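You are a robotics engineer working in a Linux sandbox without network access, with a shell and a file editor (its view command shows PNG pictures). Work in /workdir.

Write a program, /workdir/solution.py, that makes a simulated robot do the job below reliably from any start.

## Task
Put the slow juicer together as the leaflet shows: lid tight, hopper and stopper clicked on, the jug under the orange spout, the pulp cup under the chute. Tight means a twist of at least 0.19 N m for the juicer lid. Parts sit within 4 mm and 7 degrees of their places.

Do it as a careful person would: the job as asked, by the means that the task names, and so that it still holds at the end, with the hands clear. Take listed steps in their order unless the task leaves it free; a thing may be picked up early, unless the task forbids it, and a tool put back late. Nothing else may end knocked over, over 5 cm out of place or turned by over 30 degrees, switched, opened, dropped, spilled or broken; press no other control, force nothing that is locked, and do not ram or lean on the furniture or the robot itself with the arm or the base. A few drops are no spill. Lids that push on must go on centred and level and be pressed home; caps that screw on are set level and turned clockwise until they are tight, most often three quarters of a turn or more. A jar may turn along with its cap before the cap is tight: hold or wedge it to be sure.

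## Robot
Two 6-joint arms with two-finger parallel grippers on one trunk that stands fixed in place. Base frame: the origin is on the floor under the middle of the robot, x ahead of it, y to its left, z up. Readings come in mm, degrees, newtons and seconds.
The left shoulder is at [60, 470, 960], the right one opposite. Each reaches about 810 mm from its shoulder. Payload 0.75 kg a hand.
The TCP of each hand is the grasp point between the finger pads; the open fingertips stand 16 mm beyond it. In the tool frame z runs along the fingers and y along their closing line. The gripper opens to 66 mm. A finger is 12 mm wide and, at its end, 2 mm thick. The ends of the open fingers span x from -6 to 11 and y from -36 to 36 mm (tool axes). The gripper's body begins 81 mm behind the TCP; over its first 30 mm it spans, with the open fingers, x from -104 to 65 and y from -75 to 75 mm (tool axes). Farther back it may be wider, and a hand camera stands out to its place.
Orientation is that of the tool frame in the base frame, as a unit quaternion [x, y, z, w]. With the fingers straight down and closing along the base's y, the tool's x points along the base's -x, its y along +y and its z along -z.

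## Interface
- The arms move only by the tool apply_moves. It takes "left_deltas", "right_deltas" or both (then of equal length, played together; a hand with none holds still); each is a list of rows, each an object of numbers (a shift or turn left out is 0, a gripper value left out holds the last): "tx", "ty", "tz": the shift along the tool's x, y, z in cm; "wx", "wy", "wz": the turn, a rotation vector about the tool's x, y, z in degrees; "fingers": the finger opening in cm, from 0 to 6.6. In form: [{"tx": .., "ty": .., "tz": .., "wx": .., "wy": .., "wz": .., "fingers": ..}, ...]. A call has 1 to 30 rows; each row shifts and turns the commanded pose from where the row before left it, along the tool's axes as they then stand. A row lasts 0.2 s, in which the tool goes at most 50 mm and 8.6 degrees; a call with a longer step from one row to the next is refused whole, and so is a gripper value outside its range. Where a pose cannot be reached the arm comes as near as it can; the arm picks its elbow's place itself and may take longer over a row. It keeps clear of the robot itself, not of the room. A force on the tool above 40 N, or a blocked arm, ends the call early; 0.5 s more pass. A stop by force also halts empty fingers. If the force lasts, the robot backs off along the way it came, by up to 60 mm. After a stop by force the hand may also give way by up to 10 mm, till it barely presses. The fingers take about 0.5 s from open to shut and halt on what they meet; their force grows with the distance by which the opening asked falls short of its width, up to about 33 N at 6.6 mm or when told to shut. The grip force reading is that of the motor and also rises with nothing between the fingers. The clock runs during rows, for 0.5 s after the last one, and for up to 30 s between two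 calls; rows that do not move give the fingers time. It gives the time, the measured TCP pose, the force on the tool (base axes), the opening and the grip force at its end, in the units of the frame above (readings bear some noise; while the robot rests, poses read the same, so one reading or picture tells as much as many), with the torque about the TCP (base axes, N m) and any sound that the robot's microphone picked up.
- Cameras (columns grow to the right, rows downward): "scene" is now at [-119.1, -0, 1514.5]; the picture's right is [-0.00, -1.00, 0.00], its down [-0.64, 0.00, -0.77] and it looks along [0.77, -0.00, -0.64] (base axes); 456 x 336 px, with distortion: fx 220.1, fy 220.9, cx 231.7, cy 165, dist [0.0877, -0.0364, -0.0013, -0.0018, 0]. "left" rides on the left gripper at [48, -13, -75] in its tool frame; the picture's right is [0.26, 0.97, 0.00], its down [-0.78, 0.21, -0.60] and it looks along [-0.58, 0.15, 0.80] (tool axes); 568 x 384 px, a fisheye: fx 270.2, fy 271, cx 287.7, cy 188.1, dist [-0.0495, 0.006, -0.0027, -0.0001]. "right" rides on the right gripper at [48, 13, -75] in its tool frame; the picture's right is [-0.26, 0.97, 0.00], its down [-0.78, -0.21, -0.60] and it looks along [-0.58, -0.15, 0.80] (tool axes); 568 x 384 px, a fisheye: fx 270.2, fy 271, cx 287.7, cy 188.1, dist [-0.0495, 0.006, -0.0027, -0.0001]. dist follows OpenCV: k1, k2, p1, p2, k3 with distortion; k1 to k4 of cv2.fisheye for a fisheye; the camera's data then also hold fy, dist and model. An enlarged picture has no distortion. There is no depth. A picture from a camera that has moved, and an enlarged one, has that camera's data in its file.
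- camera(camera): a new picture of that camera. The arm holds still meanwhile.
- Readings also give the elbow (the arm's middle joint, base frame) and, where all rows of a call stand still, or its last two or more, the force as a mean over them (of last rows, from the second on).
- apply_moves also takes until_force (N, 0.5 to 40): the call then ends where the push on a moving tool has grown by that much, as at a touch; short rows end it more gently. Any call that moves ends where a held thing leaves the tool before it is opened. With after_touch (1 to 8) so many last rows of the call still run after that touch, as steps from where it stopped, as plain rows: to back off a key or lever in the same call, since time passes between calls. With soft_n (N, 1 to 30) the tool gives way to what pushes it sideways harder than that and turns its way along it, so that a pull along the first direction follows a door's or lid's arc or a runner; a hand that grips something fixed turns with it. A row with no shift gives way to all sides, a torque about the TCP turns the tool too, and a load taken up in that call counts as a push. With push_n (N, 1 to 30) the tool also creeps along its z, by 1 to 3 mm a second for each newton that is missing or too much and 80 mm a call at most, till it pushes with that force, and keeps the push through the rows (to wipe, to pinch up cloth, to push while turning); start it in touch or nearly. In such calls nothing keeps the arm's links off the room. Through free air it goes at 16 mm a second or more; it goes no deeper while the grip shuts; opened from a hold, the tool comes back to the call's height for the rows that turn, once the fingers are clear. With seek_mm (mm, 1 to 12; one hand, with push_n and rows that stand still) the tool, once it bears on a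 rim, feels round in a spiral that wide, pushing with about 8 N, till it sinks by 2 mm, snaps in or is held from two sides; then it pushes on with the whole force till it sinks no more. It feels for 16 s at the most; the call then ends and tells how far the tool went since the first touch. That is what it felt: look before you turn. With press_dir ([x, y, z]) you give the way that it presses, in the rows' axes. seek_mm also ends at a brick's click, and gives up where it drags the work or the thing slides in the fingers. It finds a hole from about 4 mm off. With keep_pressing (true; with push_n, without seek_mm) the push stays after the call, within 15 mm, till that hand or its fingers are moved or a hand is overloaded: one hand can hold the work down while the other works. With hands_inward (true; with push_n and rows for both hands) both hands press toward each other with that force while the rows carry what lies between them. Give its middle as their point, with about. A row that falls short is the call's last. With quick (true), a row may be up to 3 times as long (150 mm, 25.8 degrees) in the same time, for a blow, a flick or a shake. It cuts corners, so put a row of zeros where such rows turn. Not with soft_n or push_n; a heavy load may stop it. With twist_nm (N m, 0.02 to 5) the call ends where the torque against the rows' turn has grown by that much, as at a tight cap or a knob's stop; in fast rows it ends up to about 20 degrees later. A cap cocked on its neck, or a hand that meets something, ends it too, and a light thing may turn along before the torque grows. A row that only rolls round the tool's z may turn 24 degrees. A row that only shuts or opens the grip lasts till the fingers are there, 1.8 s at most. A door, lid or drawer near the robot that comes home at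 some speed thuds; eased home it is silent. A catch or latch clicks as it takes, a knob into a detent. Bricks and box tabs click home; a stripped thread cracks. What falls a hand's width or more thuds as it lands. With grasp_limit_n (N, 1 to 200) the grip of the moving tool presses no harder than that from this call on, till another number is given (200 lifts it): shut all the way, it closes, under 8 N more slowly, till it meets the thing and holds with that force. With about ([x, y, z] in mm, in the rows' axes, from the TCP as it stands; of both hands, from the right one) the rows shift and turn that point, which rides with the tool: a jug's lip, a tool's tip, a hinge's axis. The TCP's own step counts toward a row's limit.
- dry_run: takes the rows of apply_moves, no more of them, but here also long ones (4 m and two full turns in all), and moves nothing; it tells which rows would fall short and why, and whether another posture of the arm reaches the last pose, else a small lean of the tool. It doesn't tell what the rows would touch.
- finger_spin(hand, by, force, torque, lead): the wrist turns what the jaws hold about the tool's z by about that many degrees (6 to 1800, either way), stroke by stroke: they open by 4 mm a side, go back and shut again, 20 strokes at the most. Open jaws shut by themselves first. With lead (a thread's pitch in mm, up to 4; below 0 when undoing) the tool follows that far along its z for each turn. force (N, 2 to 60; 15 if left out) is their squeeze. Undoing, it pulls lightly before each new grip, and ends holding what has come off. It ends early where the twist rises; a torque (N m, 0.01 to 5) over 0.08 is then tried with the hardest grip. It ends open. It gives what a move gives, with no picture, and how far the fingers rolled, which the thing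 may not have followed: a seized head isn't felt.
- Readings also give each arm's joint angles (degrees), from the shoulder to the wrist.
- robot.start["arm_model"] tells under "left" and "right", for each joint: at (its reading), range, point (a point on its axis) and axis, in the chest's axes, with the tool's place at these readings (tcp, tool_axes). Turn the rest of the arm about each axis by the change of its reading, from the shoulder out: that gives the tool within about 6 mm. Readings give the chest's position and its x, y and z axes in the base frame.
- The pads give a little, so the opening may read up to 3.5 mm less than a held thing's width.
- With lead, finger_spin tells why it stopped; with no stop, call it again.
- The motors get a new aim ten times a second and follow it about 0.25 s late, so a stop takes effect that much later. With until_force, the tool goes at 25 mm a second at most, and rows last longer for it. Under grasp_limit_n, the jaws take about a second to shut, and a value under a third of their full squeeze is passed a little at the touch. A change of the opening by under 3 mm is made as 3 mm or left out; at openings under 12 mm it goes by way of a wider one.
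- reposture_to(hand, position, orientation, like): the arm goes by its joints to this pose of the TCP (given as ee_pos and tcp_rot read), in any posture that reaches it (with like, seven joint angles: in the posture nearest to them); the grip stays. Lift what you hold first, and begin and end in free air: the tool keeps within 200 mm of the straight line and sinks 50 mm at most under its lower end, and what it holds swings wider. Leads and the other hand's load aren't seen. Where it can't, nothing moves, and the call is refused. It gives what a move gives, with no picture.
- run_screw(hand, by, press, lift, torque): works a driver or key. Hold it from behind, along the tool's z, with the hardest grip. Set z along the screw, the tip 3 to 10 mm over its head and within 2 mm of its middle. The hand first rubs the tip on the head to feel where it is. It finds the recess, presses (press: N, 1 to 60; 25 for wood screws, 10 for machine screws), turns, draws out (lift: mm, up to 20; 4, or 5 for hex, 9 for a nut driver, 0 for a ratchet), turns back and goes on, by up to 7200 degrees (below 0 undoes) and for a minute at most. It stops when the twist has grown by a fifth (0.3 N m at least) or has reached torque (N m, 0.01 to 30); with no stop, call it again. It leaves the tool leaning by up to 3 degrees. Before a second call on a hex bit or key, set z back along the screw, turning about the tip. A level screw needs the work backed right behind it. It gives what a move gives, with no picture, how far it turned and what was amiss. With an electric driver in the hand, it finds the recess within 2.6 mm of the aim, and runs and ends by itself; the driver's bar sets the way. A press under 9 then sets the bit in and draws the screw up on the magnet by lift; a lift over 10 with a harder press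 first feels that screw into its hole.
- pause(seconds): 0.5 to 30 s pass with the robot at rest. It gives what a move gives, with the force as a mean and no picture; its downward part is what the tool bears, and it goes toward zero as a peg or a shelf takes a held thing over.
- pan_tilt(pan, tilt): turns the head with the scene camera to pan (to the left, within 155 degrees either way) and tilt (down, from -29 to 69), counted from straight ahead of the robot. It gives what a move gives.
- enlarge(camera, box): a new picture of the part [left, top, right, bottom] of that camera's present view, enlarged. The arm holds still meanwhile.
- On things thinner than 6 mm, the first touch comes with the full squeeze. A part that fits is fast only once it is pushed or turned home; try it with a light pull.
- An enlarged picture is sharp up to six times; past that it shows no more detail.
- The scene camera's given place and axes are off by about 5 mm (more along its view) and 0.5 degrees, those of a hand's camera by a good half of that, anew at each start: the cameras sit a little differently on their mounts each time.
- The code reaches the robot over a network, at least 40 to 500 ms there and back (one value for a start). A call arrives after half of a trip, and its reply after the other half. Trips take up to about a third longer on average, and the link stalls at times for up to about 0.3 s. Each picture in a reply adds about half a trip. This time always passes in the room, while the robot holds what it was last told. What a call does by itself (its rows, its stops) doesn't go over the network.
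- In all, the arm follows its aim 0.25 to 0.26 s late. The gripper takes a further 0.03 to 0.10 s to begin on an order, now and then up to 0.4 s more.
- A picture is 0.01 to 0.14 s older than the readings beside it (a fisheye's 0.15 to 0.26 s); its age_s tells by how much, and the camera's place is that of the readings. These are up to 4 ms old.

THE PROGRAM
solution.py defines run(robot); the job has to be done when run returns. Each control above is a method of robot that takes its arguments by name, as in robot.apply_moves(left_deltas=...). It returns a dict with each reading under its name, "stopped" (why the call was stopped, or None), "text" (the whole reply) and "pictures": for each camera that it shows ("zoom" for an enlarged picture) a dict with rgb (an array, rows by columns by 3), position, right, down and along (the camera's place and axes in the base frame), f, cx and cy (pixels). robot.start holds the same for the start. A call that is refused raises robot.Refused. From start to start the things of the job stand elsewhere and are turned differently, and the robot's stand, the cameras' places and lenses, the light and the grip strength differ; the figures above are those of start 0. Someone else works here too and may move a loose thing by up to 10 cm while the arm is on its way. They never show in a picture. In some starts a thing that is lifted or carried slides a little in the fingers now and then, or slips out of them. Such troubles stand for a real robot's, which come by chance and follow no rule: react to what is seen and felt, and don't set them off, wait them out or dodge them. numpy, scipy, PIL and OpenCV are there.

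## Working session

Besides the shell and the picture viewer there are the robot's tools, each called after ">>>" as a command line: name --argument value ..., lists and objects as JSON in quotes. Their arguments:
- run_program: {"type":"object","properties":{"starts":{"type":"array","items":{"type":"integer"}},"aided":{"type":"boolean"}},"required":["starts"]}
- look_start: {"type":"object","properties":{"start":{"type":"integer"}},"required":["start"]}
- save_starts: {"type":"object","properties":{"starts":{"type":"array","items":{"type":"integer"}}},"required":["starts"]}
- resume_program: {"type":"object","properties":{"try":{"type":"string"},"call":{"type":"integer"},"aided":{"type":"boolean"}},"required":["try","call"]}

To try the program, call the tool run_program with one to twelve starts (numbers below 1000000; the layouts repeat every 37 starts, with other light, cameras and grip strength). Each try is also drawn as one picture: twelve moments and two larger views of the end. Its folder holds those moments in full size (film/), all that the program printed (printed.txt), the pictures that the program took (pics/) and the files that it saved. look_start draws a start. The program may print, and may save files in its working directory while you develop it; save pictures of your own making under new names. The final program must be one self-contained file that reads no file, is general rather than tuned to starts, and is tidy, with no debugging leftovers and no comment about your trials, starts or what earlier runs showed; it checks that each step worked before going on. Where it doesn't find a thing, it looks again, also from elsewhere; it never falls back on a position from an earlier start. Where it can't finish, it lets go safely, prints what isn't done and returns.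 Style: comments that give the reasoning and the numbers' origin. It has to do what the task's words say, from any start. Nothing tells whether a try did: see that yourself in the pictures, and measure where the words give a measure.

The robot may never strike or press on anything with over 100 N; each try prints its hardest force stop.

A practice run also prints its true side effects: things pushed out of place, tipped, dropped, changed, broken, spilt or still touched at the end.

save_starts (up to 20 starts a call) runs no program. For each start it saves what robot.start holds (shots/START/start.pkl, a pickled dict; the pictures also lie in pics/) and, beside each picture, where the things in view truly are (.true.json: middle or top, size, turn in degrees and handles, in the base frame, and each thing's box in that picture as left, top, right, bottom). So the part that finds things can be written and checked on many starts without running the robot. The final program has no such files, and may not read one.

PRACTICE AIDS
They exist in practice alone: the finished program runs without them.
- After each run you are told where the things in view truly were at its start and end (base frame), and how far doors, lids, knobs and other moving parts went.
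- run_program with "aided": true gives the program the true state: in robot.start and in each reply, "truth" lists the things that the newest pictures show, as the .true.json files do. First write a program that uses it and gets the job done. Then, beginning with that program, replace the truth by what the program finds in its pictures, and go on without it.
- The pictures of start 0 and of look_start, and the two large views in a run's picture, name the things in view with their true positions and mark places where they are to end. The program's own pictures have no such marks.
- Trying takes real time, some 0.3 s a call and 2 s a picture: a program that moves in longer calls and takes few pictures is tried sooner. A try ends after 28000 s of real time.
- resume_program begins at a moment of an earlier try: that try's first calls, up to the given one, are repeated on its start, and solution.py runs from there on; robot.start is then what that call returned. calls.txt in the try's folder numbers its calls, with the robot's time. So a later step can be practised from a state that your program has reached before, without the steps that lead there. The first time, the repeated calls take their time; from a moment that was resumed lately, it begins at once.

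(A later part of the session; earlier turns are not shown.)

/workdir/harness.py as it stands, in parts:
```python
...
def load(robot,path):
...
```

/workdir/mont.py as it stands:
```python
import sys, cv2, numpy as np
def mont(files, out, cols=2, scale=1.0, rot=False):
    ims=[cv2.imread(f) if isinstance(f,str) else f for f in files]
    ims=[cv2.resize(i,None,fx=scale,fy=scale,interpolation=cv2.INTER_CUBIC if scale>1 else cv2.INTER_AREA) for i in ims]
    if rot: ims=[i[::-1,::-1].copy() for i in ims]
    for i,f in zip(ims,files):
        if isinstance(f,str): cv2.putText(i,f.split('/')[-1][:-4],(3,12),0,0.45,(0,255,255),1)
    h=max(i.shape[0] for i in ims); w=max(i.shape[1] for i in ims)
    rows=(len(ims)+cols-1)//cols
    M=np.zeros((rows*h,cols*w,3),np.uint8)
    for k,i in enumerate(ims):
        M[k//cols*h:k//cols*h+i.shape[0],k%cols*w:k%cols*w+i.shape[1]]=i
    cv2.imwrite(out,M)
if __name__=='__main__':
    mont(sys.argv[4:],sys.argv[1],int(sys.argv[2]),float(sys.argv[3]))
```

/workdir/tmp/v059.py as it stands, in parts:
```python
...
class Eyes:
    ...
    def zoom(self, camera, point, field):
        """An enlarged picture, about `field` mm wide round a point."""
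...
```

```bash
cd /workdir && cat src/f_moves.py; grep -n "def stroke" -A32 src/e_plan.py; cat trace_job.py; cat tmp/replay.py | head -50
```

```text
from src.e_plan import *
# ----------------------------------------------------------------------------
# Handling: finding, taking and setting down
# ----------------------------------------------------------------------------

# How far a hand moves the bowl by holding it: on the motor it has 3 degrees of play, and it lifts on one side.
SWAY = np.array([1.2, 1.2, 1.5, 1.5, 1.5, 2.5])


class Hands:
    def __init__(self, robot):
        self.robot, self.belief = robot, Belief()
        self.arms = [Arm(robot, side, self.belief) for side in ("left", "right")]
        self.things = {name: Body(self.belief, name, shape) for name, shape in SHAPES.items()}
        self.eyes = Eyes(robot, self.belief, self.arms, self.things)
        self.planner = Planner(self.arms, self.things)
        self.steadied = None  # the part that a hand holds still in its place

    def home(self, arm):
        """The readings at which an arm is out of the way and its camera has the juicer in view from the side."""
        side = np.sign(arm.shoulder[1])
        return arm.angles(pose(p=(310, 500 * side, 1060)) @ spin(-88 * side) @ hinge(1, 142))

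    def move(self, arm, path, pace=30, **options):
        cut = arm.run(path, pace, **options)
        if cut and arm.held and "left the tool" in cut:
            body, arm.held = arm.held, None
            self.lose(body)
            raise Trouble(f"the {body.name} slipped out of the fingers")
        if cut:
            raise Trouble(f"the {arm.side} arm was stopped: {cut}")

    def lose(self, body):
        self.planner.lost[body.name] = body.pose[:3, 3]
        body.forget()

    def go(self, arm, goal):
        """Takes an arm to these readings by a free way. From beside a missing thing it first goes straight up."""
        for _ in range(4):
            if self.planner.clearance(arm, arm.q[None], self.planner.carried(arm), self.planner.hazes())[0] < 5:
                self.draw_back(arm, UP)
        self.move(arm, self.planner.route(arm, goal), 25 if arm.held else 40)

    def travel(self, arm, H):
        goal, fine = arm.reading_for(H)
        if not fine:
            raise Trouble(f"the {arm.side} hand cannot reach")
        self.go(arm, goal)

    def rest(self, *arms):
        for arm in arms:
            if np.abs(arm.q - self.home(arm)).max() > 3:
                self.go(arm, self.home(arm))
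            if arm.adrift:
                arm.renew_aim()
            if arm.opening < 60:  # open fingers hide less
                arm.grip(66)

    def missing(self):
        """The things that are to be looked for. What rides on one of them is found with it."""
        return [name for name in COLOURS if self.things[name].local is None]

    def check(self, views):
        """Takes in these pictures. Tells which loose things are not where they were, and forgets those places."""
        gone = []
        for body, points in self.eyes.register(views).items():
            if body.name in COLOURS and body.parent is None and points > 40:
                if body.support < 0.4:  # it may only have been nudged
                    self.eyes.refit(views, body, [7, 7, 0.3, 0.3, 0.3, 7])
                if body.support < FAINT:
                    gone.append(body)
                    self.lose(body)
        return gone

    def find_board(self):
        """Finds the board, which all else is reckoned from, and gives the picture of the table that showed it."""
        for tilt in (55, 45, 64):
            self.eyes.aim_head(tilt)
            whole = self.eyes.panorama()
            if Search(self.eyes, [whole]).find("board"):
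                return whole
        raise Trouble("the board is not to be seen")

    def survey(self):
        """Finds all that is not known: by the head's camera, and then from above by those of the hands."""
        board = self.things["board"]
        if board.known:
            self.rest(*self.arms)
            whole = self.eyes.panorama()
            self.check([whole])
        else:
            for arm in self.arms:  # they start high above everything
                self.move(arm, [self.home(arm)], 40)
                arm.renew_aim()
            whole = self.find_board()
        wanted = self.missing()
        for name in wanted:
            if name != "stopper":  # that is too small to be found from afar
                Search(self.eyes, [whole]).find(name)
        for ahead, aside in ((-110, 330), (-110, 210), (0, 400), (-150, 480)):
            doubtful = [name for name in wanted if self.doubtful(name)]
            if not doubtful:
                break
            for arm in self.arms:
                side = np.sign(arm.shoulder[1])
                H = pose(p=board.pose[:3, 3] + (ahead, aside * side, 340)) @ hinge(1, 180)
                if arm.reading_for(H)[1]:
                    self.travel(arm, H)
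            views = [self.eyes.picture(arm.camera) for arm in self.arms]
            self.check(views)
            for name in [name for name in COLOURS if name in doubtful + self.missing()]:
                Search(self.eyes, [whole] + views).find(name)
            wanted = self.missing()
        self.planner.lost.clear()

    def doubtful(self, name):
        """From one side alone, a faint thing or one that seems to lie is easily mistaken."""
        body = self.things[name]
        return not body.known or lean(body.pose) > 30 or body.support < 0.6

    def look(self, arm, point, aside=False):
        """Looks at a place with the hand's camera and the head's and, if asked, with the other hand's from the side."""
        if arm.held:
            arm.held.shake(six(0.3, 0.4), PAD)
        if self.steadied:
            self.steadied.shake(SWAY / 4)
        views = [self.eyes.picture(arm.camera), self.eyes.zoom(self.eyes.head, point, 260)]
        views += [self.eyes.zoom(other.camera, point, 260) for other in self.arms if aside and other is not arm]
        for body in self.check(views):  # a thing is moved by 100 mm at most
            place = self.planner.lost[body.name]
            Search(self.eyes, [self.eyes.zoom(self.eyes.head, place, 420), views[0]], place, 115).find(body.name)
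            if self.doubtful(body.name):
                body.forget()
        for sd in (3, 8):
            if arm.held and arm.held.support < 0.62:  # it may have slid in the fingers
                self.eyes.refit(views, arm.held, six(sd, 1.5 * sd), PAD)
        if self.steadied and self.steadied.support < 0.65:
            self.eyes.refit(views, self.steadied, SWAY)
        return views

    def look_closely(self, arm, body):
        """Looks at a loose part under the hand. Tells how far off it was believed to be; None if it is gone."""
        before, part = body.pose, PARTS[body.name]
        views = self.look(arm, apply(before, body.shape.middle))
        if body.known and body.parent is None and (body.support < 0.7 or part.period):
            # Close up it may turn out to lie or to be turned otherwise than it seemed from afar.
            Search(self.eyes, views, apply(body.pose, body.shape.middle * UP), 24).find(body.name)
        if not body.known:
            return None
        if not part.period:  # a round part has no turn of its own, so it keeps the one that was planned with
            body.local = body.local @ spin(-yaw(inv(before) @ body.pose))
        return gap(before, body.pose)

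    def trim(self, arm, H, point, caution):
        """Lines up a point of the tool so that a turn of the shoulder alone takes it to its place at H.

        Tells the shoulder's angle for that, and whether the arm was moved.
        """
        for attempt in range(6):
            goal = arm.steer(H, point, caution + 0.1 * attempt)
            step = np.where(np.arange(6) == 1, arm.q, goal)
            if attempt == 5 or np.abs(step - arm.q).max() <= 0.05:
                return goal[1], attempt > 0
            self.move(arm, [step], 8)

    def take_hold(self, arm, name, grasp):
        """Shuts the fingers on a part, with the tool at `grasp` in the part's frame."""
        body, part = self.things[name], PARTS[name]

        def at(mm):
            return shifted(body.pose @ grasp, mm * self.planner.way_in(name, body.pose))

        arm.grip(min(part.width + 24, 66))
        self.travel(arm, at(HOVER))
        if body.parent is None:
            body.shake([2, 2, 0.3, 0.3, 0.3, 0.5] if lean(body.pose) < 3 else six(2, 3))
        # From high up the hand can follow a part that was moved; with the fingers beside it, it cannot.
        for upper, lower, leeway in ((HOVER, 18, six(45, 15)), (18, 0, six(6, 8))):
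            moved = self.look_closely(arm, body)
            if moved is None or norm(moved / leeway) > 1:
                raise Trouble(f"the {name} is not where it was")
            path = arm.line(at(upper), at(lower)) if norm(moved[:3]) > 6 else arm.line(at(lower))
            others = self.planner.obstacles(arm, [name])
            if self.planner.clearance(arm, path, hand_points(arm.opening), others).min() < -1:
                raise Trouble(f"there is no room for the fingers at the {name}")
            self.move(arm, path, 12)
        if arm.miss(at(0), PAD)[:3] @ self.planner.way_in(name, body.pose) < -8:  # in free air it lags 5 mm at most
            raise Trouble(f"something holds the hand up above the {name}")
        for _ in range(2):
            if norm(arm.miss(at(0), PAD)[:3]) > 1.5:
                self.move(arm, [arm.steer(at(0), PAD, 0.8)], 8)
        arm.grip(0, 4)
        if not max(part.width - 4.5, 0.8) < arm.opening < part.width + 4:
            raise Trouble(f"the fingers did not shut on the {name} as they should")

    def pick(self, arm, name, grasp):
        body = self.things[name]
        self.planner.failed.append((arm, body.pose @ grasp))  # until the part has come along
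        self.take_hold(arm, name, grasp)
        arm.held, arm.taken_from = body, body.pose
        body.ride(arm)
        self.slide_near(arm)
        self.lift_clear(arm)
        body.shake(six(1.5, 3), PAD)
        self.look(arm, apply(body.pose, body.shape.middle))
        if body.support < FAINT:
            raise Trouble(f"the {name} did not come along")
        self.planner.failed.pop()

    def slide_near(self, arm):
        """Beyond a reach of some 700 mm the shoulder cannot lift a load, so that is first slid toward it."""
        inward = (arm.shoulder - arm.held.pose[:3, 3]) * [1, 1, 0]
        excess, points = norm(inward) - 675, self.planner.carried(arm)
        if excess < 15 or lean(arm.held.pose) > 3:
            return
        options, others = [], self.planner.obstacles(arm, ["board"])
        for angle, mm in itertools.product(range(-45, 46, 15), np.linspace(10, excess, 5)):
            H = shifted(arm.pose, mm * apply(spin(angle), unit(inward)))
            path = np.array([nudged(arm.pose, share * gap(arm.pose, H)) for share in (0.33, 0.67, 1)])
            free = self.planner.room(apply(path, points) + 12 * UP, others).min()
            if free > 3 and arm.reading_for(H)[1]:
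                options.append((mm * np.cos(np.radians(angle)) + 2 * min(free, 10), H))
        if options:
            self.move(arm, arm.line(max(options, key=lambda option: option[0])[1]), 10, touching=True)

    def way_round(self, name, M):
        """The step aside that a thing at M needs before it can rise: under the bowl's outlets there are only 23 mm."""
        bowl = self.things["bowl"]
        if PARTS[name].lead or not bowl.known or lean(M) > 30:
            return None
        roofed = bowl.shape.dist(apply(inv(bowl.pose) @ shifted(M, 35 * UP), SHAPES[name].skin(6))).min() < 3
        return 75 * unit((M - bowl.pose)[:3, 3] * [1, 1, 0]) if roofed and bowl.parent else None

    def lift_clear(self, arm):
        """Goes up until the hand and what it holds are clear of all else."""
        aside = self.way_round(arm.held.name, arm.held.pose)
        if aside is not None:
            self.move(arm, arm.line(shifted(arm.pose, 6 * UP), shifted(arm.pose, 8 * UP + aside)), 10)
        for _ in range(4):
            self.draw_back(arm, UP)
            if self.planner.clearance(arm, arm.q[None], self.planner.carried(arm), self.planner.obstacles(arm))[0] > 10:
                break

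    def lower(self, arm, at, point, end, force=8):
        """Goes down in short steps to the height `end`, pressing where it sticks. Tells the height reached."""
        def height():
            return -arm.miss(at(0), point)[2]

        push = 0
        while height() > end + 1.2 and push <= force:
            before = height()
            self.move(arm, [arm.pressing(at(max(before - 5, end - 1)), point, -push * UP)], 5, touching=True)
            push = push + 4 if height() > before - 1 else max(push - 4, 0)
        return height()

    def enter(self, arm, at, point, height):
        """Lines up just above a height, by pictures from three sides, and goes 3 mm below it by the shoulder alone."""
        self.move(arm, arm.line(at(height + 8)), 10)
        for caution in (0.35, 0.6, 0.85):
            self.look(arm, apply(arm.pose, point()), aside=True)
            if abs(arm.miss(at(height + 8), point())[2]) > 4 or norm(arm.miss(at(height), point())[:2]) > 7:
                self.move(arm, arm.line(at(height + 8)), 8)
            shoulder, moved = self.trim(arm, at(height), point(), caution)
            if not moved:
                break
        beyond = np.degrees(3 / norm(arm.pose[:2, 3] - arm.shoulder[:2]))
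        self.move(arm, [np.where(np.arange(6) == 1, shoulder + beyond, arm.q)], 3, touching=True)

    def let_go(self, arm, width, way):
        """Opens the fingers a little and draws them back."""
        if arm.held:
            arm.held.ride(None)
            arm.held.shake([1.5, 1.5, 1.5, 1.5, 1.5, 2])
            arm.held = None
        arm.grip(min(width + 11, 66), 3, grasp_limit_n=200)
        self.draw_back(arm, way)

    def draw_back(self, arm, way):
        """Goes 40 mm this way; at the end of its reach the arm also comes back a little."""
        for back in (0, 8, 20, 40):
            H = shifted(arm.pose, 40 * way + back * unit(arm.shoulder - arm.pose[:3, 3]))
            if arm.reading_for(H)[1]:
                return self.move(arm, arm.line(H), 10)

    def need_room(self, arm, H, but=None):
        """Makes sure that no loose thing has come to where the hand and its load are about to go."""
        loose = [(b.shape, b.pose) for b in self.things.values()
                 if b.known and b.parent is None and b.name in PARTS and b.name != but]
        if self.planner.room(apply(H[None], self.planner.carried(arm)), loose + self.planner.hazes())[0] < -1:
            raise Trouble(f"something is in the way of the {arm.held.name}")

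    def set_down(self, arm, goal):
        """Stands what the hand holds at a free place."""
        body = arm.held

        def at(mm):
            return shifted(goal, mm * UP) @ inv(body.relative)

        self.travel(arm, at(30))
        body.shake(six(1, 2), PAD)
        self.look(arm, goal[:3, 3])
        self.need_room(arm, at(6))
        self.move(arm, arm.line(at(6)), 8)
        self.lower(arm, at, body.relative[:3, 3], 0, 4)
        arm.relax()
        self.let_go(arm, PARTS[body.name].width, self.planner.way_in(body.name, goal))
        body.settle(goal, [20, 20, 0.3, 0.3, 0.3, 20] if lean(goal) < 3 else six(20, 20))
        self.look_closely(arm, body)
228:    def stroke(self, arm):
229-        """The best way for this arm to turn the lid: its cost, the hold, and the turns between which it can swing."""
230-        lid, (holds, _) = self.things["lid"].pose, self.holds(PARTS["lid"])
231-        points, others, best = hand_points(66), self.obstacles(arm, skip=["lid"]), (np.inf, None, None)
232-        for hold in holds[10:17]:  # pitched by 0 to 60 degrees
233-            q, fine = arm.reading_for(lid @ hold, 4)
234-            fine &= arm.reading_for(shifted(lid @ hold, 40 * UP), 2)[1]
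235-            cost = np.where(fine & (self.clearance(arm, q, points, others) > 6), strain(q), np.inf)
236-            for first, count in itertools.product(range(len(TURNS)), range(3, 8)):
237-                k = (first - np.arange(count + 1)) % len(TURNS)
238-                if np.abs(np.diff(q[k], axis=0)).max() < 40:
239-                    option = cost[k].max() + 30 / count, hold[first], TURNS[count]
240-                    best = min(best, option, key=lambda o: o[0])
241-        return best
"""Practice only: logs the steps of a job to log.txt and saves checkpoints."""
import functools, traceback
from harness import *
from src.g_job import *
import src.z_log as Z, src.g_job as G, src.f_moves as F, src.d_find as DF, src.e_plan as EP
def short(a):
    if isinstance(a,G.Arm): return a.side
    if isinstance(a,np.ndarray): return str((a[:3,3] if a.shape==(4,4) else a).round(0)) if a.size<17 else '..'
    if callable(a): return ''
    if isinstance(a,list): return '['+','.join(map(short,a))+']'
    if isinstance(a,float): return f'{a:.1f}'
    return str(a)
def hook(cls,name,after=None,quiet=False):
    f=getattr(cls,name)
    @functools.wraps(f)
    def g(self,*a,**k):
        if not quiet: LOG(name,*map(short,a),k or '')
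        Z.STATE['depth']+=1
        try: out=f(self,*a,**k)
        except Exception as e:
            if not getattr(e,'told',0): e.told=1; LOG('!!',repr(e))
            raise
        finally: Z.STATE['depth']-=1
        if after: after(self,out,*a)
        return out
    setattr(cls,name,g)
def off(J,n):
    p=PARTS[n]
    if not (J.things[n].known and J.things[p.base].known): return '?'
    o=inv(J.seat(n))@J.things[n].pose
    s=f'off {o[:3,3].round(1)} lean {lean(o):.1f} yaw {yaw(o):.0f} sup {J.things[n].support:.2f}/{J.things[p.base].support:.2f}'
    T=J.robot.truth
    if n in T and 'motor' in T:
        t=T[n]; s+=f' | true c-motor {(np.array(t["centre"])-T["motor"]["centre"]).round(1)[:2]} foot {t["foot_top_z"][0]} tilt {t["tilt"]}'
    return s
def trace(J,pics=True,keep_=True):
    Z.STATE.update(file='log.txt',n=lambda:J.robot.n)
    os.environ['KEEP']='1' if keep_ else '0'
    if pics: spy(J)
    J.robot.arms=J.arms
    def surveyed(J,out):
        for n,b in J.things.items(): LOG('  ',(err(J,n) or f'{n} {b.pose[:3,3].round()} lean {lean(b.pose):.0f} sup {b.support:.2f}') if b.known else n+' MISSING')
    def looked(J,out,arm,*a):
        cur=getattr(J,'cur',None)
        if getattr(J,'cur2',None): cur=J.cur2
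        if arm.held: cur=arm.held.name
        if cur and J.things[cur].known: LOG('  look',cur,off(J,cur) if norm((J.things[cur].pose-J.seat(cur))[:2,3])<20 else err(J,cur) or f'sup {J.things[cur].support:.2f}')
        else: LOG('  look',cur)
    hook(G.Job,'survey',surveyed); hook(G.Job,'look',looked,True)
    for n in 'square_bowl release_bowl shift steady_bowl insert verify click tighten recover pick enter let_go set_down put_away'.split(): hook(G.Job,n)
    hook(G.Job,'take_hold',lambda J,o,arm,*a:LOG('  held',state(arm)),True)
    hook(G.Job,'lower',lambda J,o,arm,*a:LOG('  lowered to',round(o,1),'of',a[2],'F',arm.force),True)
    hook(G.Arm,'renew_aim',lambda A,o:LOG('  q-aim',(A.q-A.aim).round(2)))
    hook(G.Job,'check',lambda J,o,*a:o and LOG('  GONE',[(b.name,round(float(b.support),2)) for b in o]),True)
    hook(EP.Planner,'best',lambda P,o,*a:Z.STATE['depth']==0 and LOG('  plan',a[1],o and f'{o.arm.side} cost {o.cost:.1f} turn {o.turn} pad {apply(o.grasp,PAD).round()} lean {180-lean(o.grasp):.0f}'),True)
    hook(DF.Search,'find',lambda S,o,n,*a:len(S.views)==2 and LOG('  refind',n,o),True)
    shift=G.Job.shift
    def shift2(J,name,*a):
        J.cur2=name
        try: return shift(J,name,*a)
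        finally: J.cur2=None
    G.Job.shift=shift2
    fit=G.Job.fit
    def fit2(J,name):
        J.cur=name; J.tries[name]-=1; save(J,f'{J.robot.n:04d}_{name}'); J.tries[name]+=1
        LOG('== FIT',name,'bias',J.arms[0].bias.round(1),J.arms[1].bias.round(1),'t',J.robot.last.get('t'),'cpu',round(time.process_time()),time.strftime('%H:%M:%S')); 
        if name==getattr(G,'STOP',None): raise SystemExit
        fit(J,name)
    G.Job.fit=fit2
def main(robot,resume=None,stop=None,exp=None,troubles=4,**k):
    G.STOP=stop
    J=load(robot,resume) if resume else G.Job(Tap(robot))
    trace(J,**k)
    said=[]
    def say(t):
        LOG('PRINT',t); said.append(t)
        if len(said)<=troubles or not t.startswith(('Trying','While')): print(t[:110])
        if len(said)==troubles and t.startswith(('Trying','While')): raise SystemExit
    G.print=F.print=say
    try:
        if exp:
            if not resume: J.survey()
            exp(J)
        else: J.assemble()
    except SystemExit: pass
    except Exception:
        LOG(traceback.format_exc()); print(traceback.format_exc()[-300:])
    LOG('END t',J.robot.last.get('t'),'cpu',round(time.process_time()),time.strftime('%H:%M:%S'))
import sys; sys.path.insert(0,'/workdir')
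from dbg import *
D=pickle.load(open(f'/workdir/runs/{sys.argv[1]}/log.pkl','rb'))
class R: pass
r=R(); r.start=D['start']; B=Belief(); arms={h:Arm(r,h,B) for h in ('left','right')}
things={n:Body(B,n,s) for n,s in SHAPES.items()}; E=Eyes(r,B,list(arms.values()),things)
T=truths(r.start['truth'])
for n,b in things.items(): b.put(truepose(T[n]),[.5,.5,.1,.1,.1,.3] if n=='motor' else [2,2,.1,.1,.1,2])
ims=[]; scene=[]
for i,l in enumerate(D['log']):
    for a in arms.values():
        q=a.q; a.read(l['r'])
        if np.abs(a.q-q).max()>0.2:
            keep=.95*np.exp(-np.abs(a.q-q).max()/40); B.loosen(a.play,a.PLAY*np.sqrt(1-keep**2),keep)
    v=View(l['pic'])
    if l['cam']=='scene':
        if l['box'] is None: E.wide=v; E.head.put(v.pose,six(9,.6)); continue
        if not E.head.known: continue
        v=E.mounted(v,E.head,E.wide.pose)
    elif l['box'] is None: v=E.mounted(v,arms[l['cam']].camera,v.pose)
    else: continue
    t=time.time(); c0=v.camera.pose; seen=E.register(v); t=time.time()-t
    print(i,l['cam'],l['tag'],'%.2fs'%t,gap(c0,v.camera.pose).round(1),' '.join('%s:%d:%.2f'%(b.name[:4],n,b.support) for b,n in seen.items()))
    ims.append(overlay(E,v,1.0)); cv2.imwrite(f'/workdir/tmp/r{i}.png',ims[-1])
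for h,a in arms.items(): print(h,B.x[a.offset],B.x[a.stand],B.x[a.camera.slot])
print(B.x[E.head.slot]); print({n:gap(truepose(T[n]),b.pose)[:2].round(1).tolist() for n,b in things.items()})
```

```bash
cd /workdir && python3 - <<'E'
import glob,json,os
from mont import mont
P='/workdir/runs/060_start116/pics/'
sc=[];sd=[]
for f in sorted(glob.glob(P+'*zoom.json')):
    b=os.path.basename(f)
    if b[3]!='_': continue
    n=int(b[:3])
    if 685<=n<=790:
        j=json.load(open(f))
        (sc if j['position'][2]>1400 else sd).append(f[:-4]+'png')
print(len(sc),len(sd))
import cv2
print(cv2.imread(sc[0]).shape, cv2.imread(sd[0]).shape)
mont(sc[:12],'tmp/m116b.png',4,400/cv2.imread(sc[0]).shape[1])
mont(sd[:12],'tmp/m116c.png',4,400/cv2.imread(sd[0]).shape[1],rot=False)
E
```

```text
14 11
(334, 456, 3) (568, 568, 3)
```

View /workdir/tmp/m116b.png

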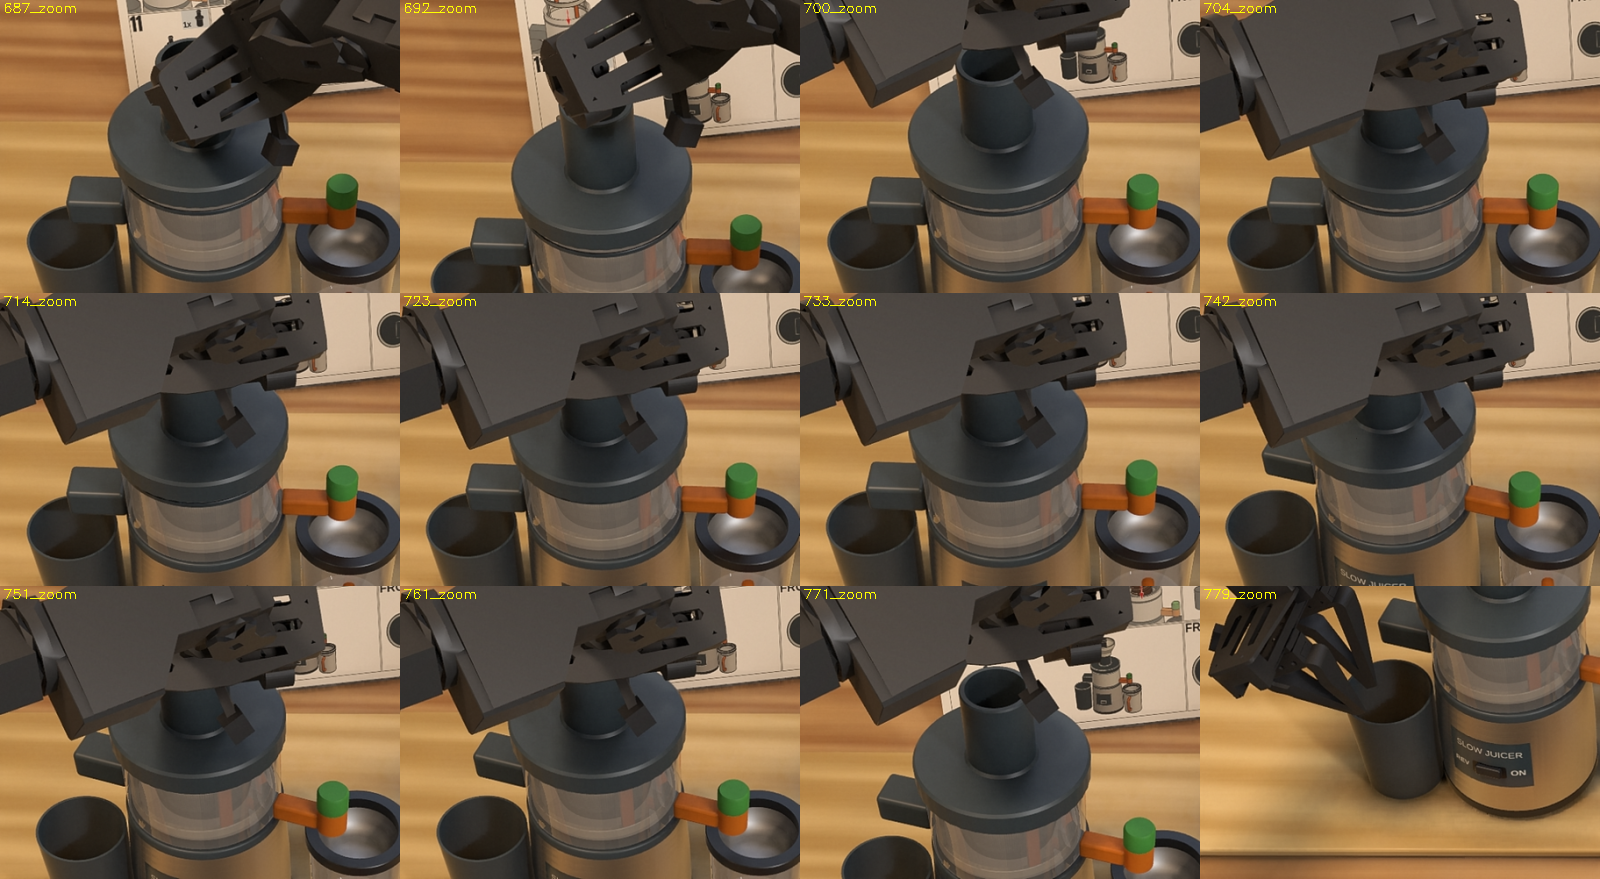

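View /workdir/tmp/m116c.png

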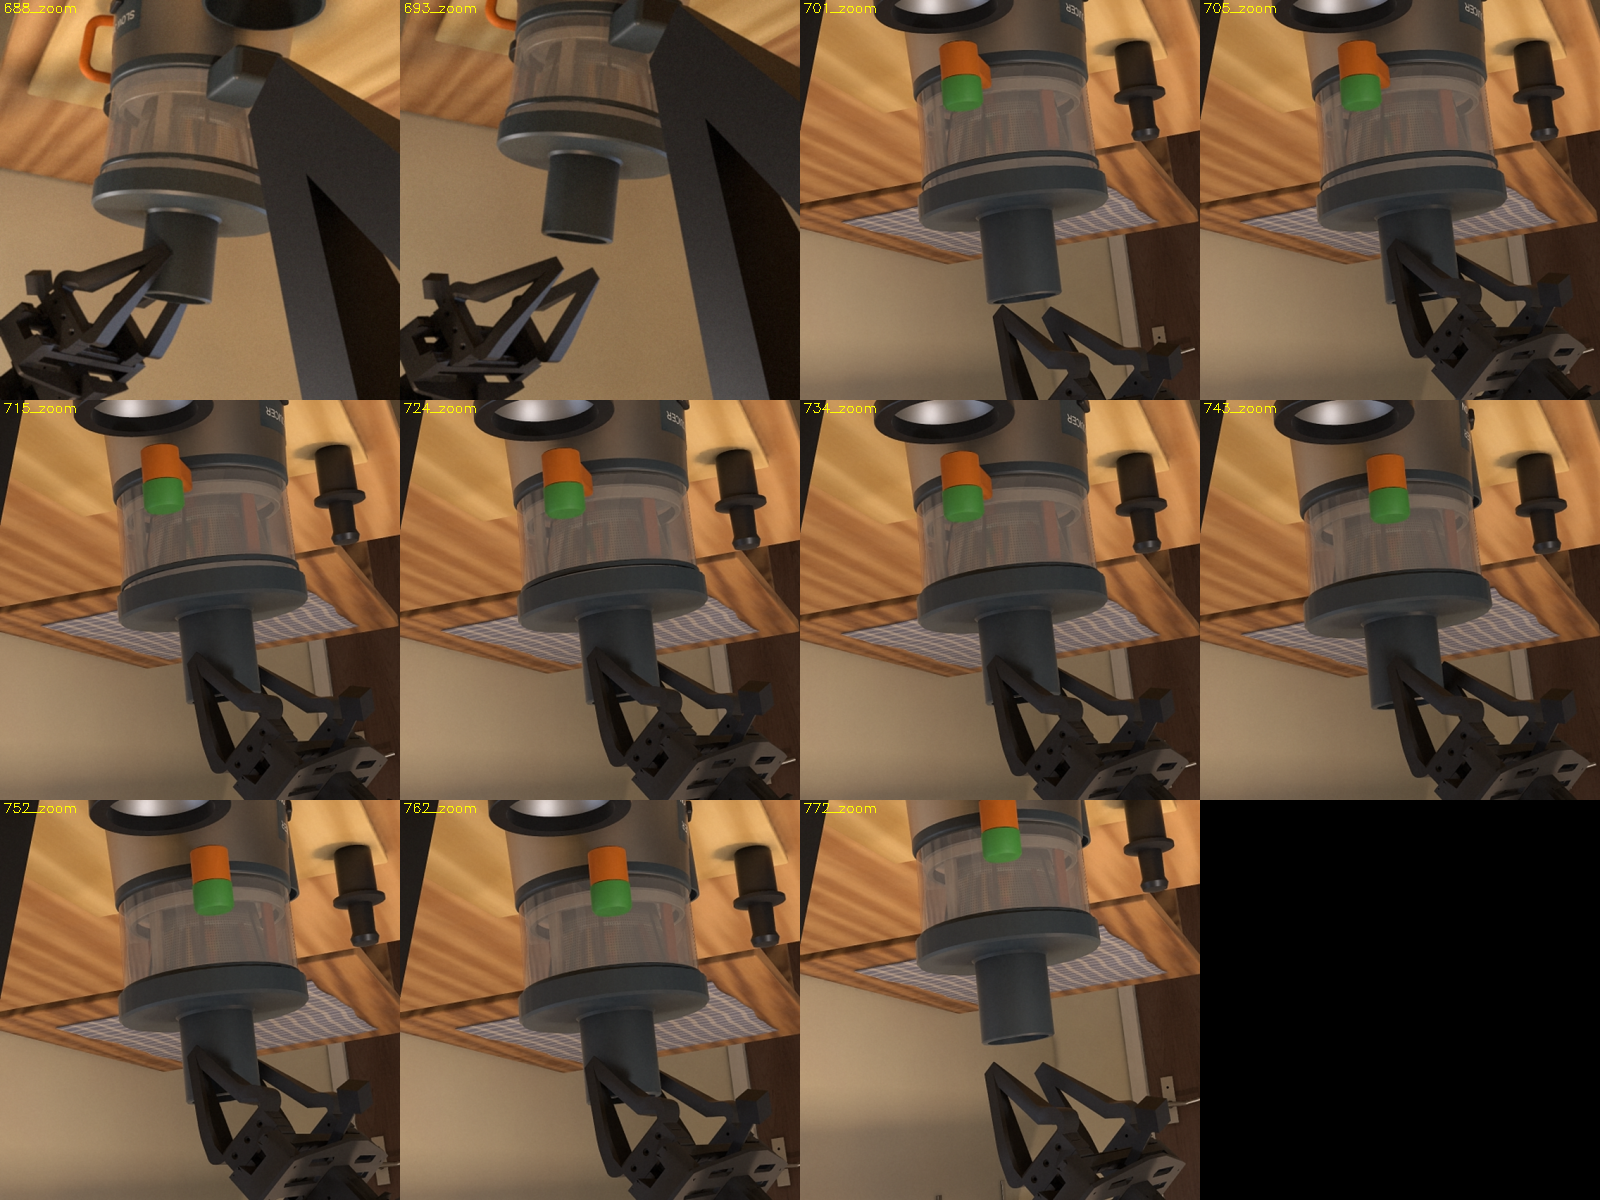

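```bash
cd /workdir; for f in $(ls runs/0[3-5]*/log.txt 2>/dev/null); do if grep -q "turn [0-9]" $f; then echo $f; grep -E "   turn [0-9-]" $f | cut -c1-190; fi; done | tail -120
```

```text
[ 746]     turn 333 stopped in row 6 (right hand): the torque grew by the amount [0.52 1.06 3.64 0.23 0.56 0.  ] [0.11, -0.21, -0.11]
runs/040_start17/log.txt
[ 775]     turn 105 None [ 1.23  0.6   8.74 -0.09 -0.74  0.  ] [0.49, -0.15, 0.21]
[ 784]     turn 210 None [ 0.66  0.36  5.17 -0.07 -0.09  0.  ] [0.31, -0.19, 0.24]
[ 793]     turn 313 None [0.39 0.37 5.94 0.55 0.13 0.  ] [0.29, -0.04, 0.6]
[ 802]     turn 417 None [ 1.81  0.3   4.97  0.34 -0.19  0.  ] [0.31, -0.03, 0.48]
[ 811]     turn 418 stopped in row 3 (right hand): the torque grew by the amount [ 2.21 -0.08  2.61  0.08  0.2   0.  ] [0.21, -0.34, -0.24]
[ 820]     turn 428 stopped in row 4 (right hand): the torque grew by the amount [ 0.67  2.86  2.14  0.5   0.25 -0.  ] [0.27, -0.27, -0.11]
runs/040_start18/log.txt
[ 637]     turn 105 None [-0.14 -1.06  4.06 -0.42  0.19 -0.  ] [-0.18, -0.42, 0.18]
[ 646]     turn 210 None [-1.25 -1.11  1.91 -0.04 -0.11 -0.  ] [-0.21, -0.41, 0.15]
[ 655]     turn 262 stopped in row 16 (left hand): the torque grew by the amount [-1.13 -1.18  1.07  0.28 -0.1   0.  ] [0.05, 0.03, -0.1]
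[ 664]     turn 283 stopped in row 8 (left hand): the torque grew by the amount  [ 2.94 -1.52 -1.51  0.62 -0.31 -0.  ] [-0.29, 0.08, -0.12]
runs/040_start2/log.txt
[ 733]     turn 105 None [ 2.49  0.39  5.66  0.05 -0.33 -0.  ] [0.24, 0.0, 0.19]
[ 742]     turn 210 None [ 0.97  0.75  5.21 -0.19 -0.52  0.  ] [0.28, -0.08, 0.2]
[ 751]     turn 282 stopped in row 21 (right hand): the torque grew by the amoun [ 0.43  0.66  2.55  0.54  0.05 -0.  ] [-0.24, 0.07, -0.24]
[ 760]     turn 291 stopped in row 4 (right hand): the torque grew by the amount [ 1.27  1.99  3.62  0.63  0.77 -0.  ] [0.18, -0.26, -0.13]
runs/040_start4/log.txt
[ 676]     turn 105 None [ 1.7  -0.96  2.72  0.1  -0.25  0.  ] [0.28, -0.02, 0.17]
[ 685]     turn 210 None [ 0.72 -0.43  6.11 -0.17  0.04 -0.  ] [0.41, 0.08, 0.21]
[ 694]     turn 315 None [ 1.35 -0.55  6.53  0.26 -0.39 -0.  ] [0.06, 0.18, 0.11]
[ 703]     turn 419 None [-1.97  0.4   1.9   0.31  0.54 -0.  ] [0.39, -0.04, 0.57]
[ 712]     turn 428 stopped in row 4 (right hand): the torque grew by the amount [ 2.01  0.55 -0.14  0.14  1.28  0.  ] [0.33, -0.15, -0.23]
[ 721]     turn 431 stopped in row 3 (right hand): the torque grew by the amount [ 1.32  2.76  4.22  1.06  0.29 -0.  ] [0.17, -0.27, -0.21]
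runs/040_start5/log.txt
[ 663]     turn 105 None [ 0.27  0.9   0.05  0.26 -0.29 -0.  ] [0.06, -0.19, 0.15]
[ 672]     turn 211 None [-0.41 -0.67  3.92 -0.25 -0.23  0.  ] [0.11, -0.31, 0.14]
[ 681]     turn 264 stopped in row 17 (left hand): the torque grew by the amount [ 1.13 -1.69  2.4   0.02 -0.34 -0.  ] [-0.36, -0.04, -0.13]
[ 690]     turn 267 stopped in row 3 (left hand): the torque grew by the amount  [-1.42 -1.07 -1.78  0.34 -0.33 -0.  ] [-0.34, 0.08, -0.2]
runs/040_start7/log.txt
[ 597]     turn 105 None [ 0.39 -0.09  1.78  0.05 -0.01 -0.  ] [-0.18, -0.23, 0.19]
[ 606]     turn 210 None [-0.84 -0.3   0.77  0.09  0.01 -0.  ] [-0.24, -0.43, 0.15]
[ 615]     turn 314 None [-0.76 -0.57  2.11  0.12 -0.16  0.  ] [-0.09, -0.28, 0.47]
[ 624]     turn 315 stopped in row 3 (left hand): the torque grew by the amount  [ 0.08 -0.7  -1.01  0.26 -0.19 -0.  ] [-0.43, -0.12, -0.06]
[ 633]     turn 327 stopped in row 4 (left hand): the torque grew by the amount  [-0.44  0.53 -0.8   0.62  0.12 -0.  ] [-0.37, -0.13, -0.1]
runs/043_start26/log.txt
runs/044_start25/log.txt
runs/044_start56/log.txt
[ 900]     turn 105 None [1.18 0.95 1.62 0.15 0.37 0.  ] [0.05, 0.06, 0.17]
[ 909]     turn 210 None [-0.99  0.39  2.05  0.43  0.17  0.  ] [0.53, -0.21, 0.17]
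[ 918]     turn 287 stopped in row 22 (right hand): the torque grew by the amoun [-1.25  0.27  1.41  0.6   0.68 -0.  ] [-0.32, 0.13, -0.18]
[ 927]     turn 297 stopped in row 4 (right hand): the torque grew by the amount [-0.26  0.18  0.24  0.21  0.6  -0.  ] [0.23, -0.17, -0.07]
runs/044_start57/log.txt
[ 647]     turn 105 None [ 0.08 -0.18  3.09  0.13 -0.02 -0.  ] [0.24, -0.12, 0.14]
[ 656]     turn 210 None [ 0.28  0.01  5.08  0.37 -0.16 -0.  ] [0.29, 0.09, 0.18]
[ 665]     turn 298 stopped in row 26 (right hand): the torque grew by the amoun [-0.13 -0.01  4.6   0.69  0.16 -0.  ] [-0.23, 0.18, -0.23]
[ 674]     turn 300 stopped in row 3 (right hand): the torque grew by the amount [ 1.91  1.49  1.55  0.32  0.5  -0.  ] [0.13, -0.28, -0.08]
runs/044_start58/log.txt
[ 609]     turn 105 None [-0.76 -1.41  3.69 -0.54  0.06 -0.  ] [-0.08, -0.3, 0.15]
[ 618]     turn 209 None [-0.25 -0.55  2.36 -0.15  0.17  0.  ] [-0.06, -0.16, 0.15]
[ 627]     turn 237 stopped in row 9 (left hand): the torque grew by the amount  [ 0.57 -0.48  1.08  0.34  0.09 -0.  ] [-0.4, 0.04, -0.11]
[ 636]     turn 341 None [-0.81 -1.3   3.48 -0.23 -0.14 -0.  ] [-0.18, -0.33, 0.51]
[ 645]     turn 348 stopped in row 3 (left hand): the torque grew by the amount  [ 0.35 -0.12 -1.99  0.7   0.06  0.  ] [-0.32, -0.1, -0.12]
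[ 654]     turn 356 stopped in row 3 (left hand): the torque grew by the amount  [-0.02  0.35 -0.79  0.12  0.16  0.  ] [0.03, 0.14, -0.06]
runs/044_start59/log.txt
[ 659]     turn 105 None [-0.18 -1.04  0.57 -0.14  0.03 -0.  ] [-0.03, -0.15, 0.11]
[ 668]     turn 209 None [-0.16 -0.67  1.23  0.03  0.03 -0.  ] [-0.18, -0.1, 0.1]
[ 677]     turn 284 stopped in row 22 (left hand): the torque grew by the amount [ 0.52 -3.58  1.56 -0.31 -0.33 -0.  ] [0.06, 0.17, -0.16]
[ 686]     turn 286 stopped in row 3 (left hand): the torque grew by the amount  [-0.41 -1.18  1.16  0.21 -0.23 -0.  ] [-0.32, -0.04, -0.05]
runs/044_start61/log.txt
[ 599]     turn 105 None [ 0.24 -0.49  3.33 -0.    0.13  0.  ] [-0.09, -0.34, 0.24]
[ 608]     turn 210 None [-0.26 -1.18  2.93 -0.14 -0.16 -0.  ] [-0.14, -0.29, 0.22]
[ 617]     turn 299 stopped in row 26 (left hand): the torque grew by the amount [-1.03  0.28  1.63  0.2  -0.41 -0.  ] [0.14, 0.23, -0.28]
[ 626]     turn 301 stopped in row 3 (left hand): the torque grew by the amount  [ 0.92 -1.55 -1.33  0.2   0.19 -0.  ] [-0.4, -0.03, -0.13]
runs/044_start62/log.txt
runs/044_start64/log.txt
[ 771]     turn 105 None [-0.12  0.62  2.1   0.02  0.23 -0.  ] [0.49, -0.04, 0.13]
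[ 780]     turn 210 None [-0.28  0.72  3.09  0.11  0.42  0.  ] [0.2, -0.14, 0.14]
[ 789]     turn 279 stopped in row 21 (right hand): the torque grew by the amoun [-0.26  0.85  3.98  0.51  0.16 -0.  ] [-0.33, 0.15, -0.14]
[ 798]     turn 282 stopped in row 3 (right hand): the torque grew by the amount [ 0.98  1.72  0.7   0.17  0.86 -0.  ] [0.23, -0.34, -0.16]
runs/046_start58/log.txt
runs/047_start41/log.txt
[ 712]     turn 105 None [ 1.27  0.05  1.57 -0.46 -0.24  0.  ] [0.45, -0.3, 0.24]
[ 721]     turn 210 None [ 1.59 -0.39  2.56 -0.16 -0.37 -0.  ] [0.09, 0.14, 0.11]
[ 730]     turn 289 stopped in row 23 (right hand): the torque grew by the amoun [ 0.04 -0.39  1.09  0.49  0.05  0.  ] [-0.32, 0.13, -0.27]
[ 739]     turn 327 stopped in row 11 (right hand): the torque grew by the amoun [ 1.47  1.41  0.12 -0.09  0.84  0.  ] [0.2, -0.34, -0.16]
[ 748]     turn 362 stopped in row 11 (right hand): the torque grew by the amoun [1.82 4.18 1.5  0.62 0.69 0.  ] [0.14, -0.29, -0.15]
[ 757]     turn 364 stopped in row 3 (right hand): the torque grew by the amount [ 0.86  0.22 -2.02  0.37  0.74  0.  ] [0.04, -0.29, -0.18]
runs/047_start44/log.txt
[ 631]     turn 105 None [-0.49 -1.    3.88 -0.37  0.03  0.  ] [0.07, -0.16, 0.12]
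[ 640]     turn 209 None [-0.64 -1.38  1.4   0.33  0.24 -0.  ] [-0.04, -0.1, 0.15]
[ 649]     turn 296 stopped in row 25 (left hand): the torque grew by the amount [-0.19 -1.9   2.3  -0.05 -0.19  0.  ] [0.06, 0.11, -0.22]
[ 658]     turn 298 stopped in row 3 (left hand): the torque grew by the amount  [-0.46 -0.89  0.8   0.51  0.44  0.  ] [-0.43, -0.13, -0.19]
runs/047_start48/log.txt
[ 690]     turn 105 None [-0.5  -0.3   5.46 -0.5   0.24  0.  ] [-0.07, -0.34, 0.15]
[ 699]     turn 210 None [ 0.02  1.26  2.42 -0.24  0.02 -0.  ] [-0.06, -0.16, 0.21]
[ 708]     turn 273 stopped in row 19 (left hand): the torque grew by the amount [-1.09  0.24  1.53  0.   -0.6  -0.  ] [0.06, 0.2, -0.17]
[ 717]     turn 296 stopped in row 7 (left hand): the torque grew by the amount  [ 0.47 -1.61  0.58  0.69 -0.08  0.  ] [-0.21, -0.02, -0.08]
runs/047_start56/log.txt
[ 752]     turn 105 None [ 1.5   1.68  1.68 -0.2  -0.36 -0.  ] [0.49, -0.1, 0.18]
[ 761]     turn 210 None [-0.09  0.73 -1.71 -0.1   0.09 -0.  ] [0.17, -0.12, 0.17]
[ 770]     turn 263 stopped in row 15 (right hand): the torque grew by the amoun [0.06 0.49 3.64 0.43 0.15 0.  ] [0.14, -0.13, -0.07]
[ 779]     turn 265 stopped in row 3 (right hand): the torque grew by the amount [ 0.26  1.59 -2.08 -0.21  0.69  0.  ] [0.14, -0.45, -0.25]
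runs/047_start58/log.txt
[ 640]     turn 105 None [-0.63 -1.28  5.42 -0.59 -0.16 -0.  ] [-0.16, -0.46, 0.21]
[ 649]     turn 209 None [-0.33 -0.32  2.67 -0.15  0.24  0.  ] [-0.27, -0.32, 0.19]
[ 658]     turn 296 stopped in row 26 (left hand): the torque grew by the amount [-0.78 -1.3   2.14 -0.11 -0.2  -0.  ] [0.2, 0.22, -0.22]
[ 667]     turn 298 stopped in row 3 (left hand): the torque grew by the amount  [-0.41 -1.16 -1.58  0.32  0.36 -0.  ] [-0.35, -0.13, -0.12]
runs/047_start62/log.txt
runs/047_start63/log.txt
[ 689]     turn 105 None [ 1.41 -1.17  3.19 -0.07 -0.4   0.  ] [0.22, 0.08, 0.16]
[ 698]     turn 210 None [ 0.83  0.21  2.4  -0.16 -0.24 -0.  ] [0.23, -0.02, 0.18]
[ 707]     turn 265 stopped in row 17 (right hand): the torque grew by the amoun [ 0.97  0.99  2.14  0.41 -0.02 -0.  ] [-0.05, -0.17, -0.06]
[ 716]     turn 275 stopped in row 4 (right hand): the torque grew by the amount [ 1.42  2.2  -1.93  0.12  0.67 -0.  ] [0.29, -0.19, -0.11]
runs/047_start64/log.txt
[ 735]     turn 105 None [ 0.63 -0.59  2.05 -0.07 -0.47  0.  ] [0.09, 0.14, 0.09]
[ 744]     turn 210 None [ 1.46  0.22  5.64  0.14 -0.73 -0.  ] [0.33, 0.08, 0.11]
[ 753]     turn 302 stopped in row 27 (right hand): the torque grew by the amoun [-1.11 -0.22  2.92  0.42  0.04  0.  ] [-0.33, 0.07, -0.24]
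[ 762]     turn 305 stopped in row 3 (right hand): the torque grew by the amount [ 1.09  1.49  1.6  -0.16  0.33 -0.  ] [0.25, -0.34, -0.12]
runs/051_start30/log.txt
runs/051_start67/log.txt
runs/051_start93/log.txt
runs/051_start99/log.txt
runs/053_start63/log.txt
runs/054_start64/log.txt
runs/056_start130/log.txt
runs/056_start51/log.txt
runs/056_start52/log.txt
runs/056_start55/log.txt
```

```bash
cd /workdir && python3 - <<'E'
import glob,re
# find tightening strokes in calls.txt: pattern cam,enl,enl,app(steer),app(grip),app(stroke),app(relax),app(open),app(back)
for d in sorted(glob.glob('runs/05[2-9]_*')+glob.glob('runs/060_*')):
    try: L=[l.split() for l in open(d+'/calls.txt')]
    except: continue
    t=[float(l[1]) for l in L]; k=''.join(l[3][0] for l in L)
    out=[]
    for m in re.finditer('(?=cee(a{6,7})(c|a))',k):
        i=m.start()+3
        du=[t[j]-t[j-1] for j in range(i,i+6)]
        if 2.6<du[1]<3.6 and du[3]<1.25 and 1.5<du[4]<2.0: out.append((i+3,round(du[2],1)))
    print(d[5:],' '.join(f'{b}' for a,b in out))
E
```

```text
052_start36 10.3 6.7 8.7 1.5 2.9
052_start38 8.2 9.4 7.3 1.2 1.4
052_start40 8.1 8.2 9.3 2.0 1.8
052_start42 8.0
052_start46 7.7 6.4 5.8 2.6
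052_start74 9.1 5.6 1.3
052_start78 9.1 10.4 8.6 2.5
052_start81 8.0 6.8 7.6 8.9 1.4 1.6
053_start63 6.6 10.6 2.0
054_start64 8.0 6.4 9.6 1.3
055_start104 7.6 9.3 3.9
055_start130 5.3 1.7
055_start136 8.1 8.9 6.8 10.4 1.2 1.3
055_start51 8.5 7.2 1.2 1.3
055_start52 6.4 8.4 1.2 2.1
055_start53 1.7
055_start55 7.6 10.6 9.0 1.2 1.5
055_start85 9.3 6.9 1.2
056_start130 
056_start51 
056_start52 
056_start55 
057_start100 6.7 6.8 1.7
057_start101 
057_start103 1.3
057_start115 9.3 9.3 7.7 1.1 9.7
057_start76 7.7 9.7 2.9 1.1
057_start77 6.8 9.3 6.3 1.4
057_start79 8.3 9.8 7.9 1.3 3.4
057_start96 8.0 8.1 7.2 2.2 2.2
058_start111 8.2 7.4 6.9 1.3
058_start118 8.1 8.8 8.5 1.2 1.3
058_start75 9.1 9.1 5.5 2.2
058_start80 6.7 7.1 1.3 6.7 1.4
058_start82 6.0 1.3
058_start83 7.2 9.7 8.1 1.8 1.2
058_start84 8.1 10.5 7.3 1.2 2.3
058_start86 
059_start107 9.1 9.0 8.6 2.6 3.5 1.9
059_start108 8.9
059_start119 9.5 6.7 6.8 1.4
059_start122 8.3 6.2
059_start152 7.7 5.7
059_start87 8.9 8.0 6.0 1.1
059_start91 1.2
059_start94 6.4 6.4
060_start102 6.9 6.5 9.7 8.1 1.8
060_start105 8.9 8.9 5.7 1.1 2.0
060_start109 10.0 7.7 1.9
060_start113 8.5 5.7 1.8
060_start116 8.5 9.7 8.0 9.2 8.9 2.1 1.4
060_start121 6.4 6.1 1.1
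060_start88 6.4 1.1
060_start97 10.6 1.5
```

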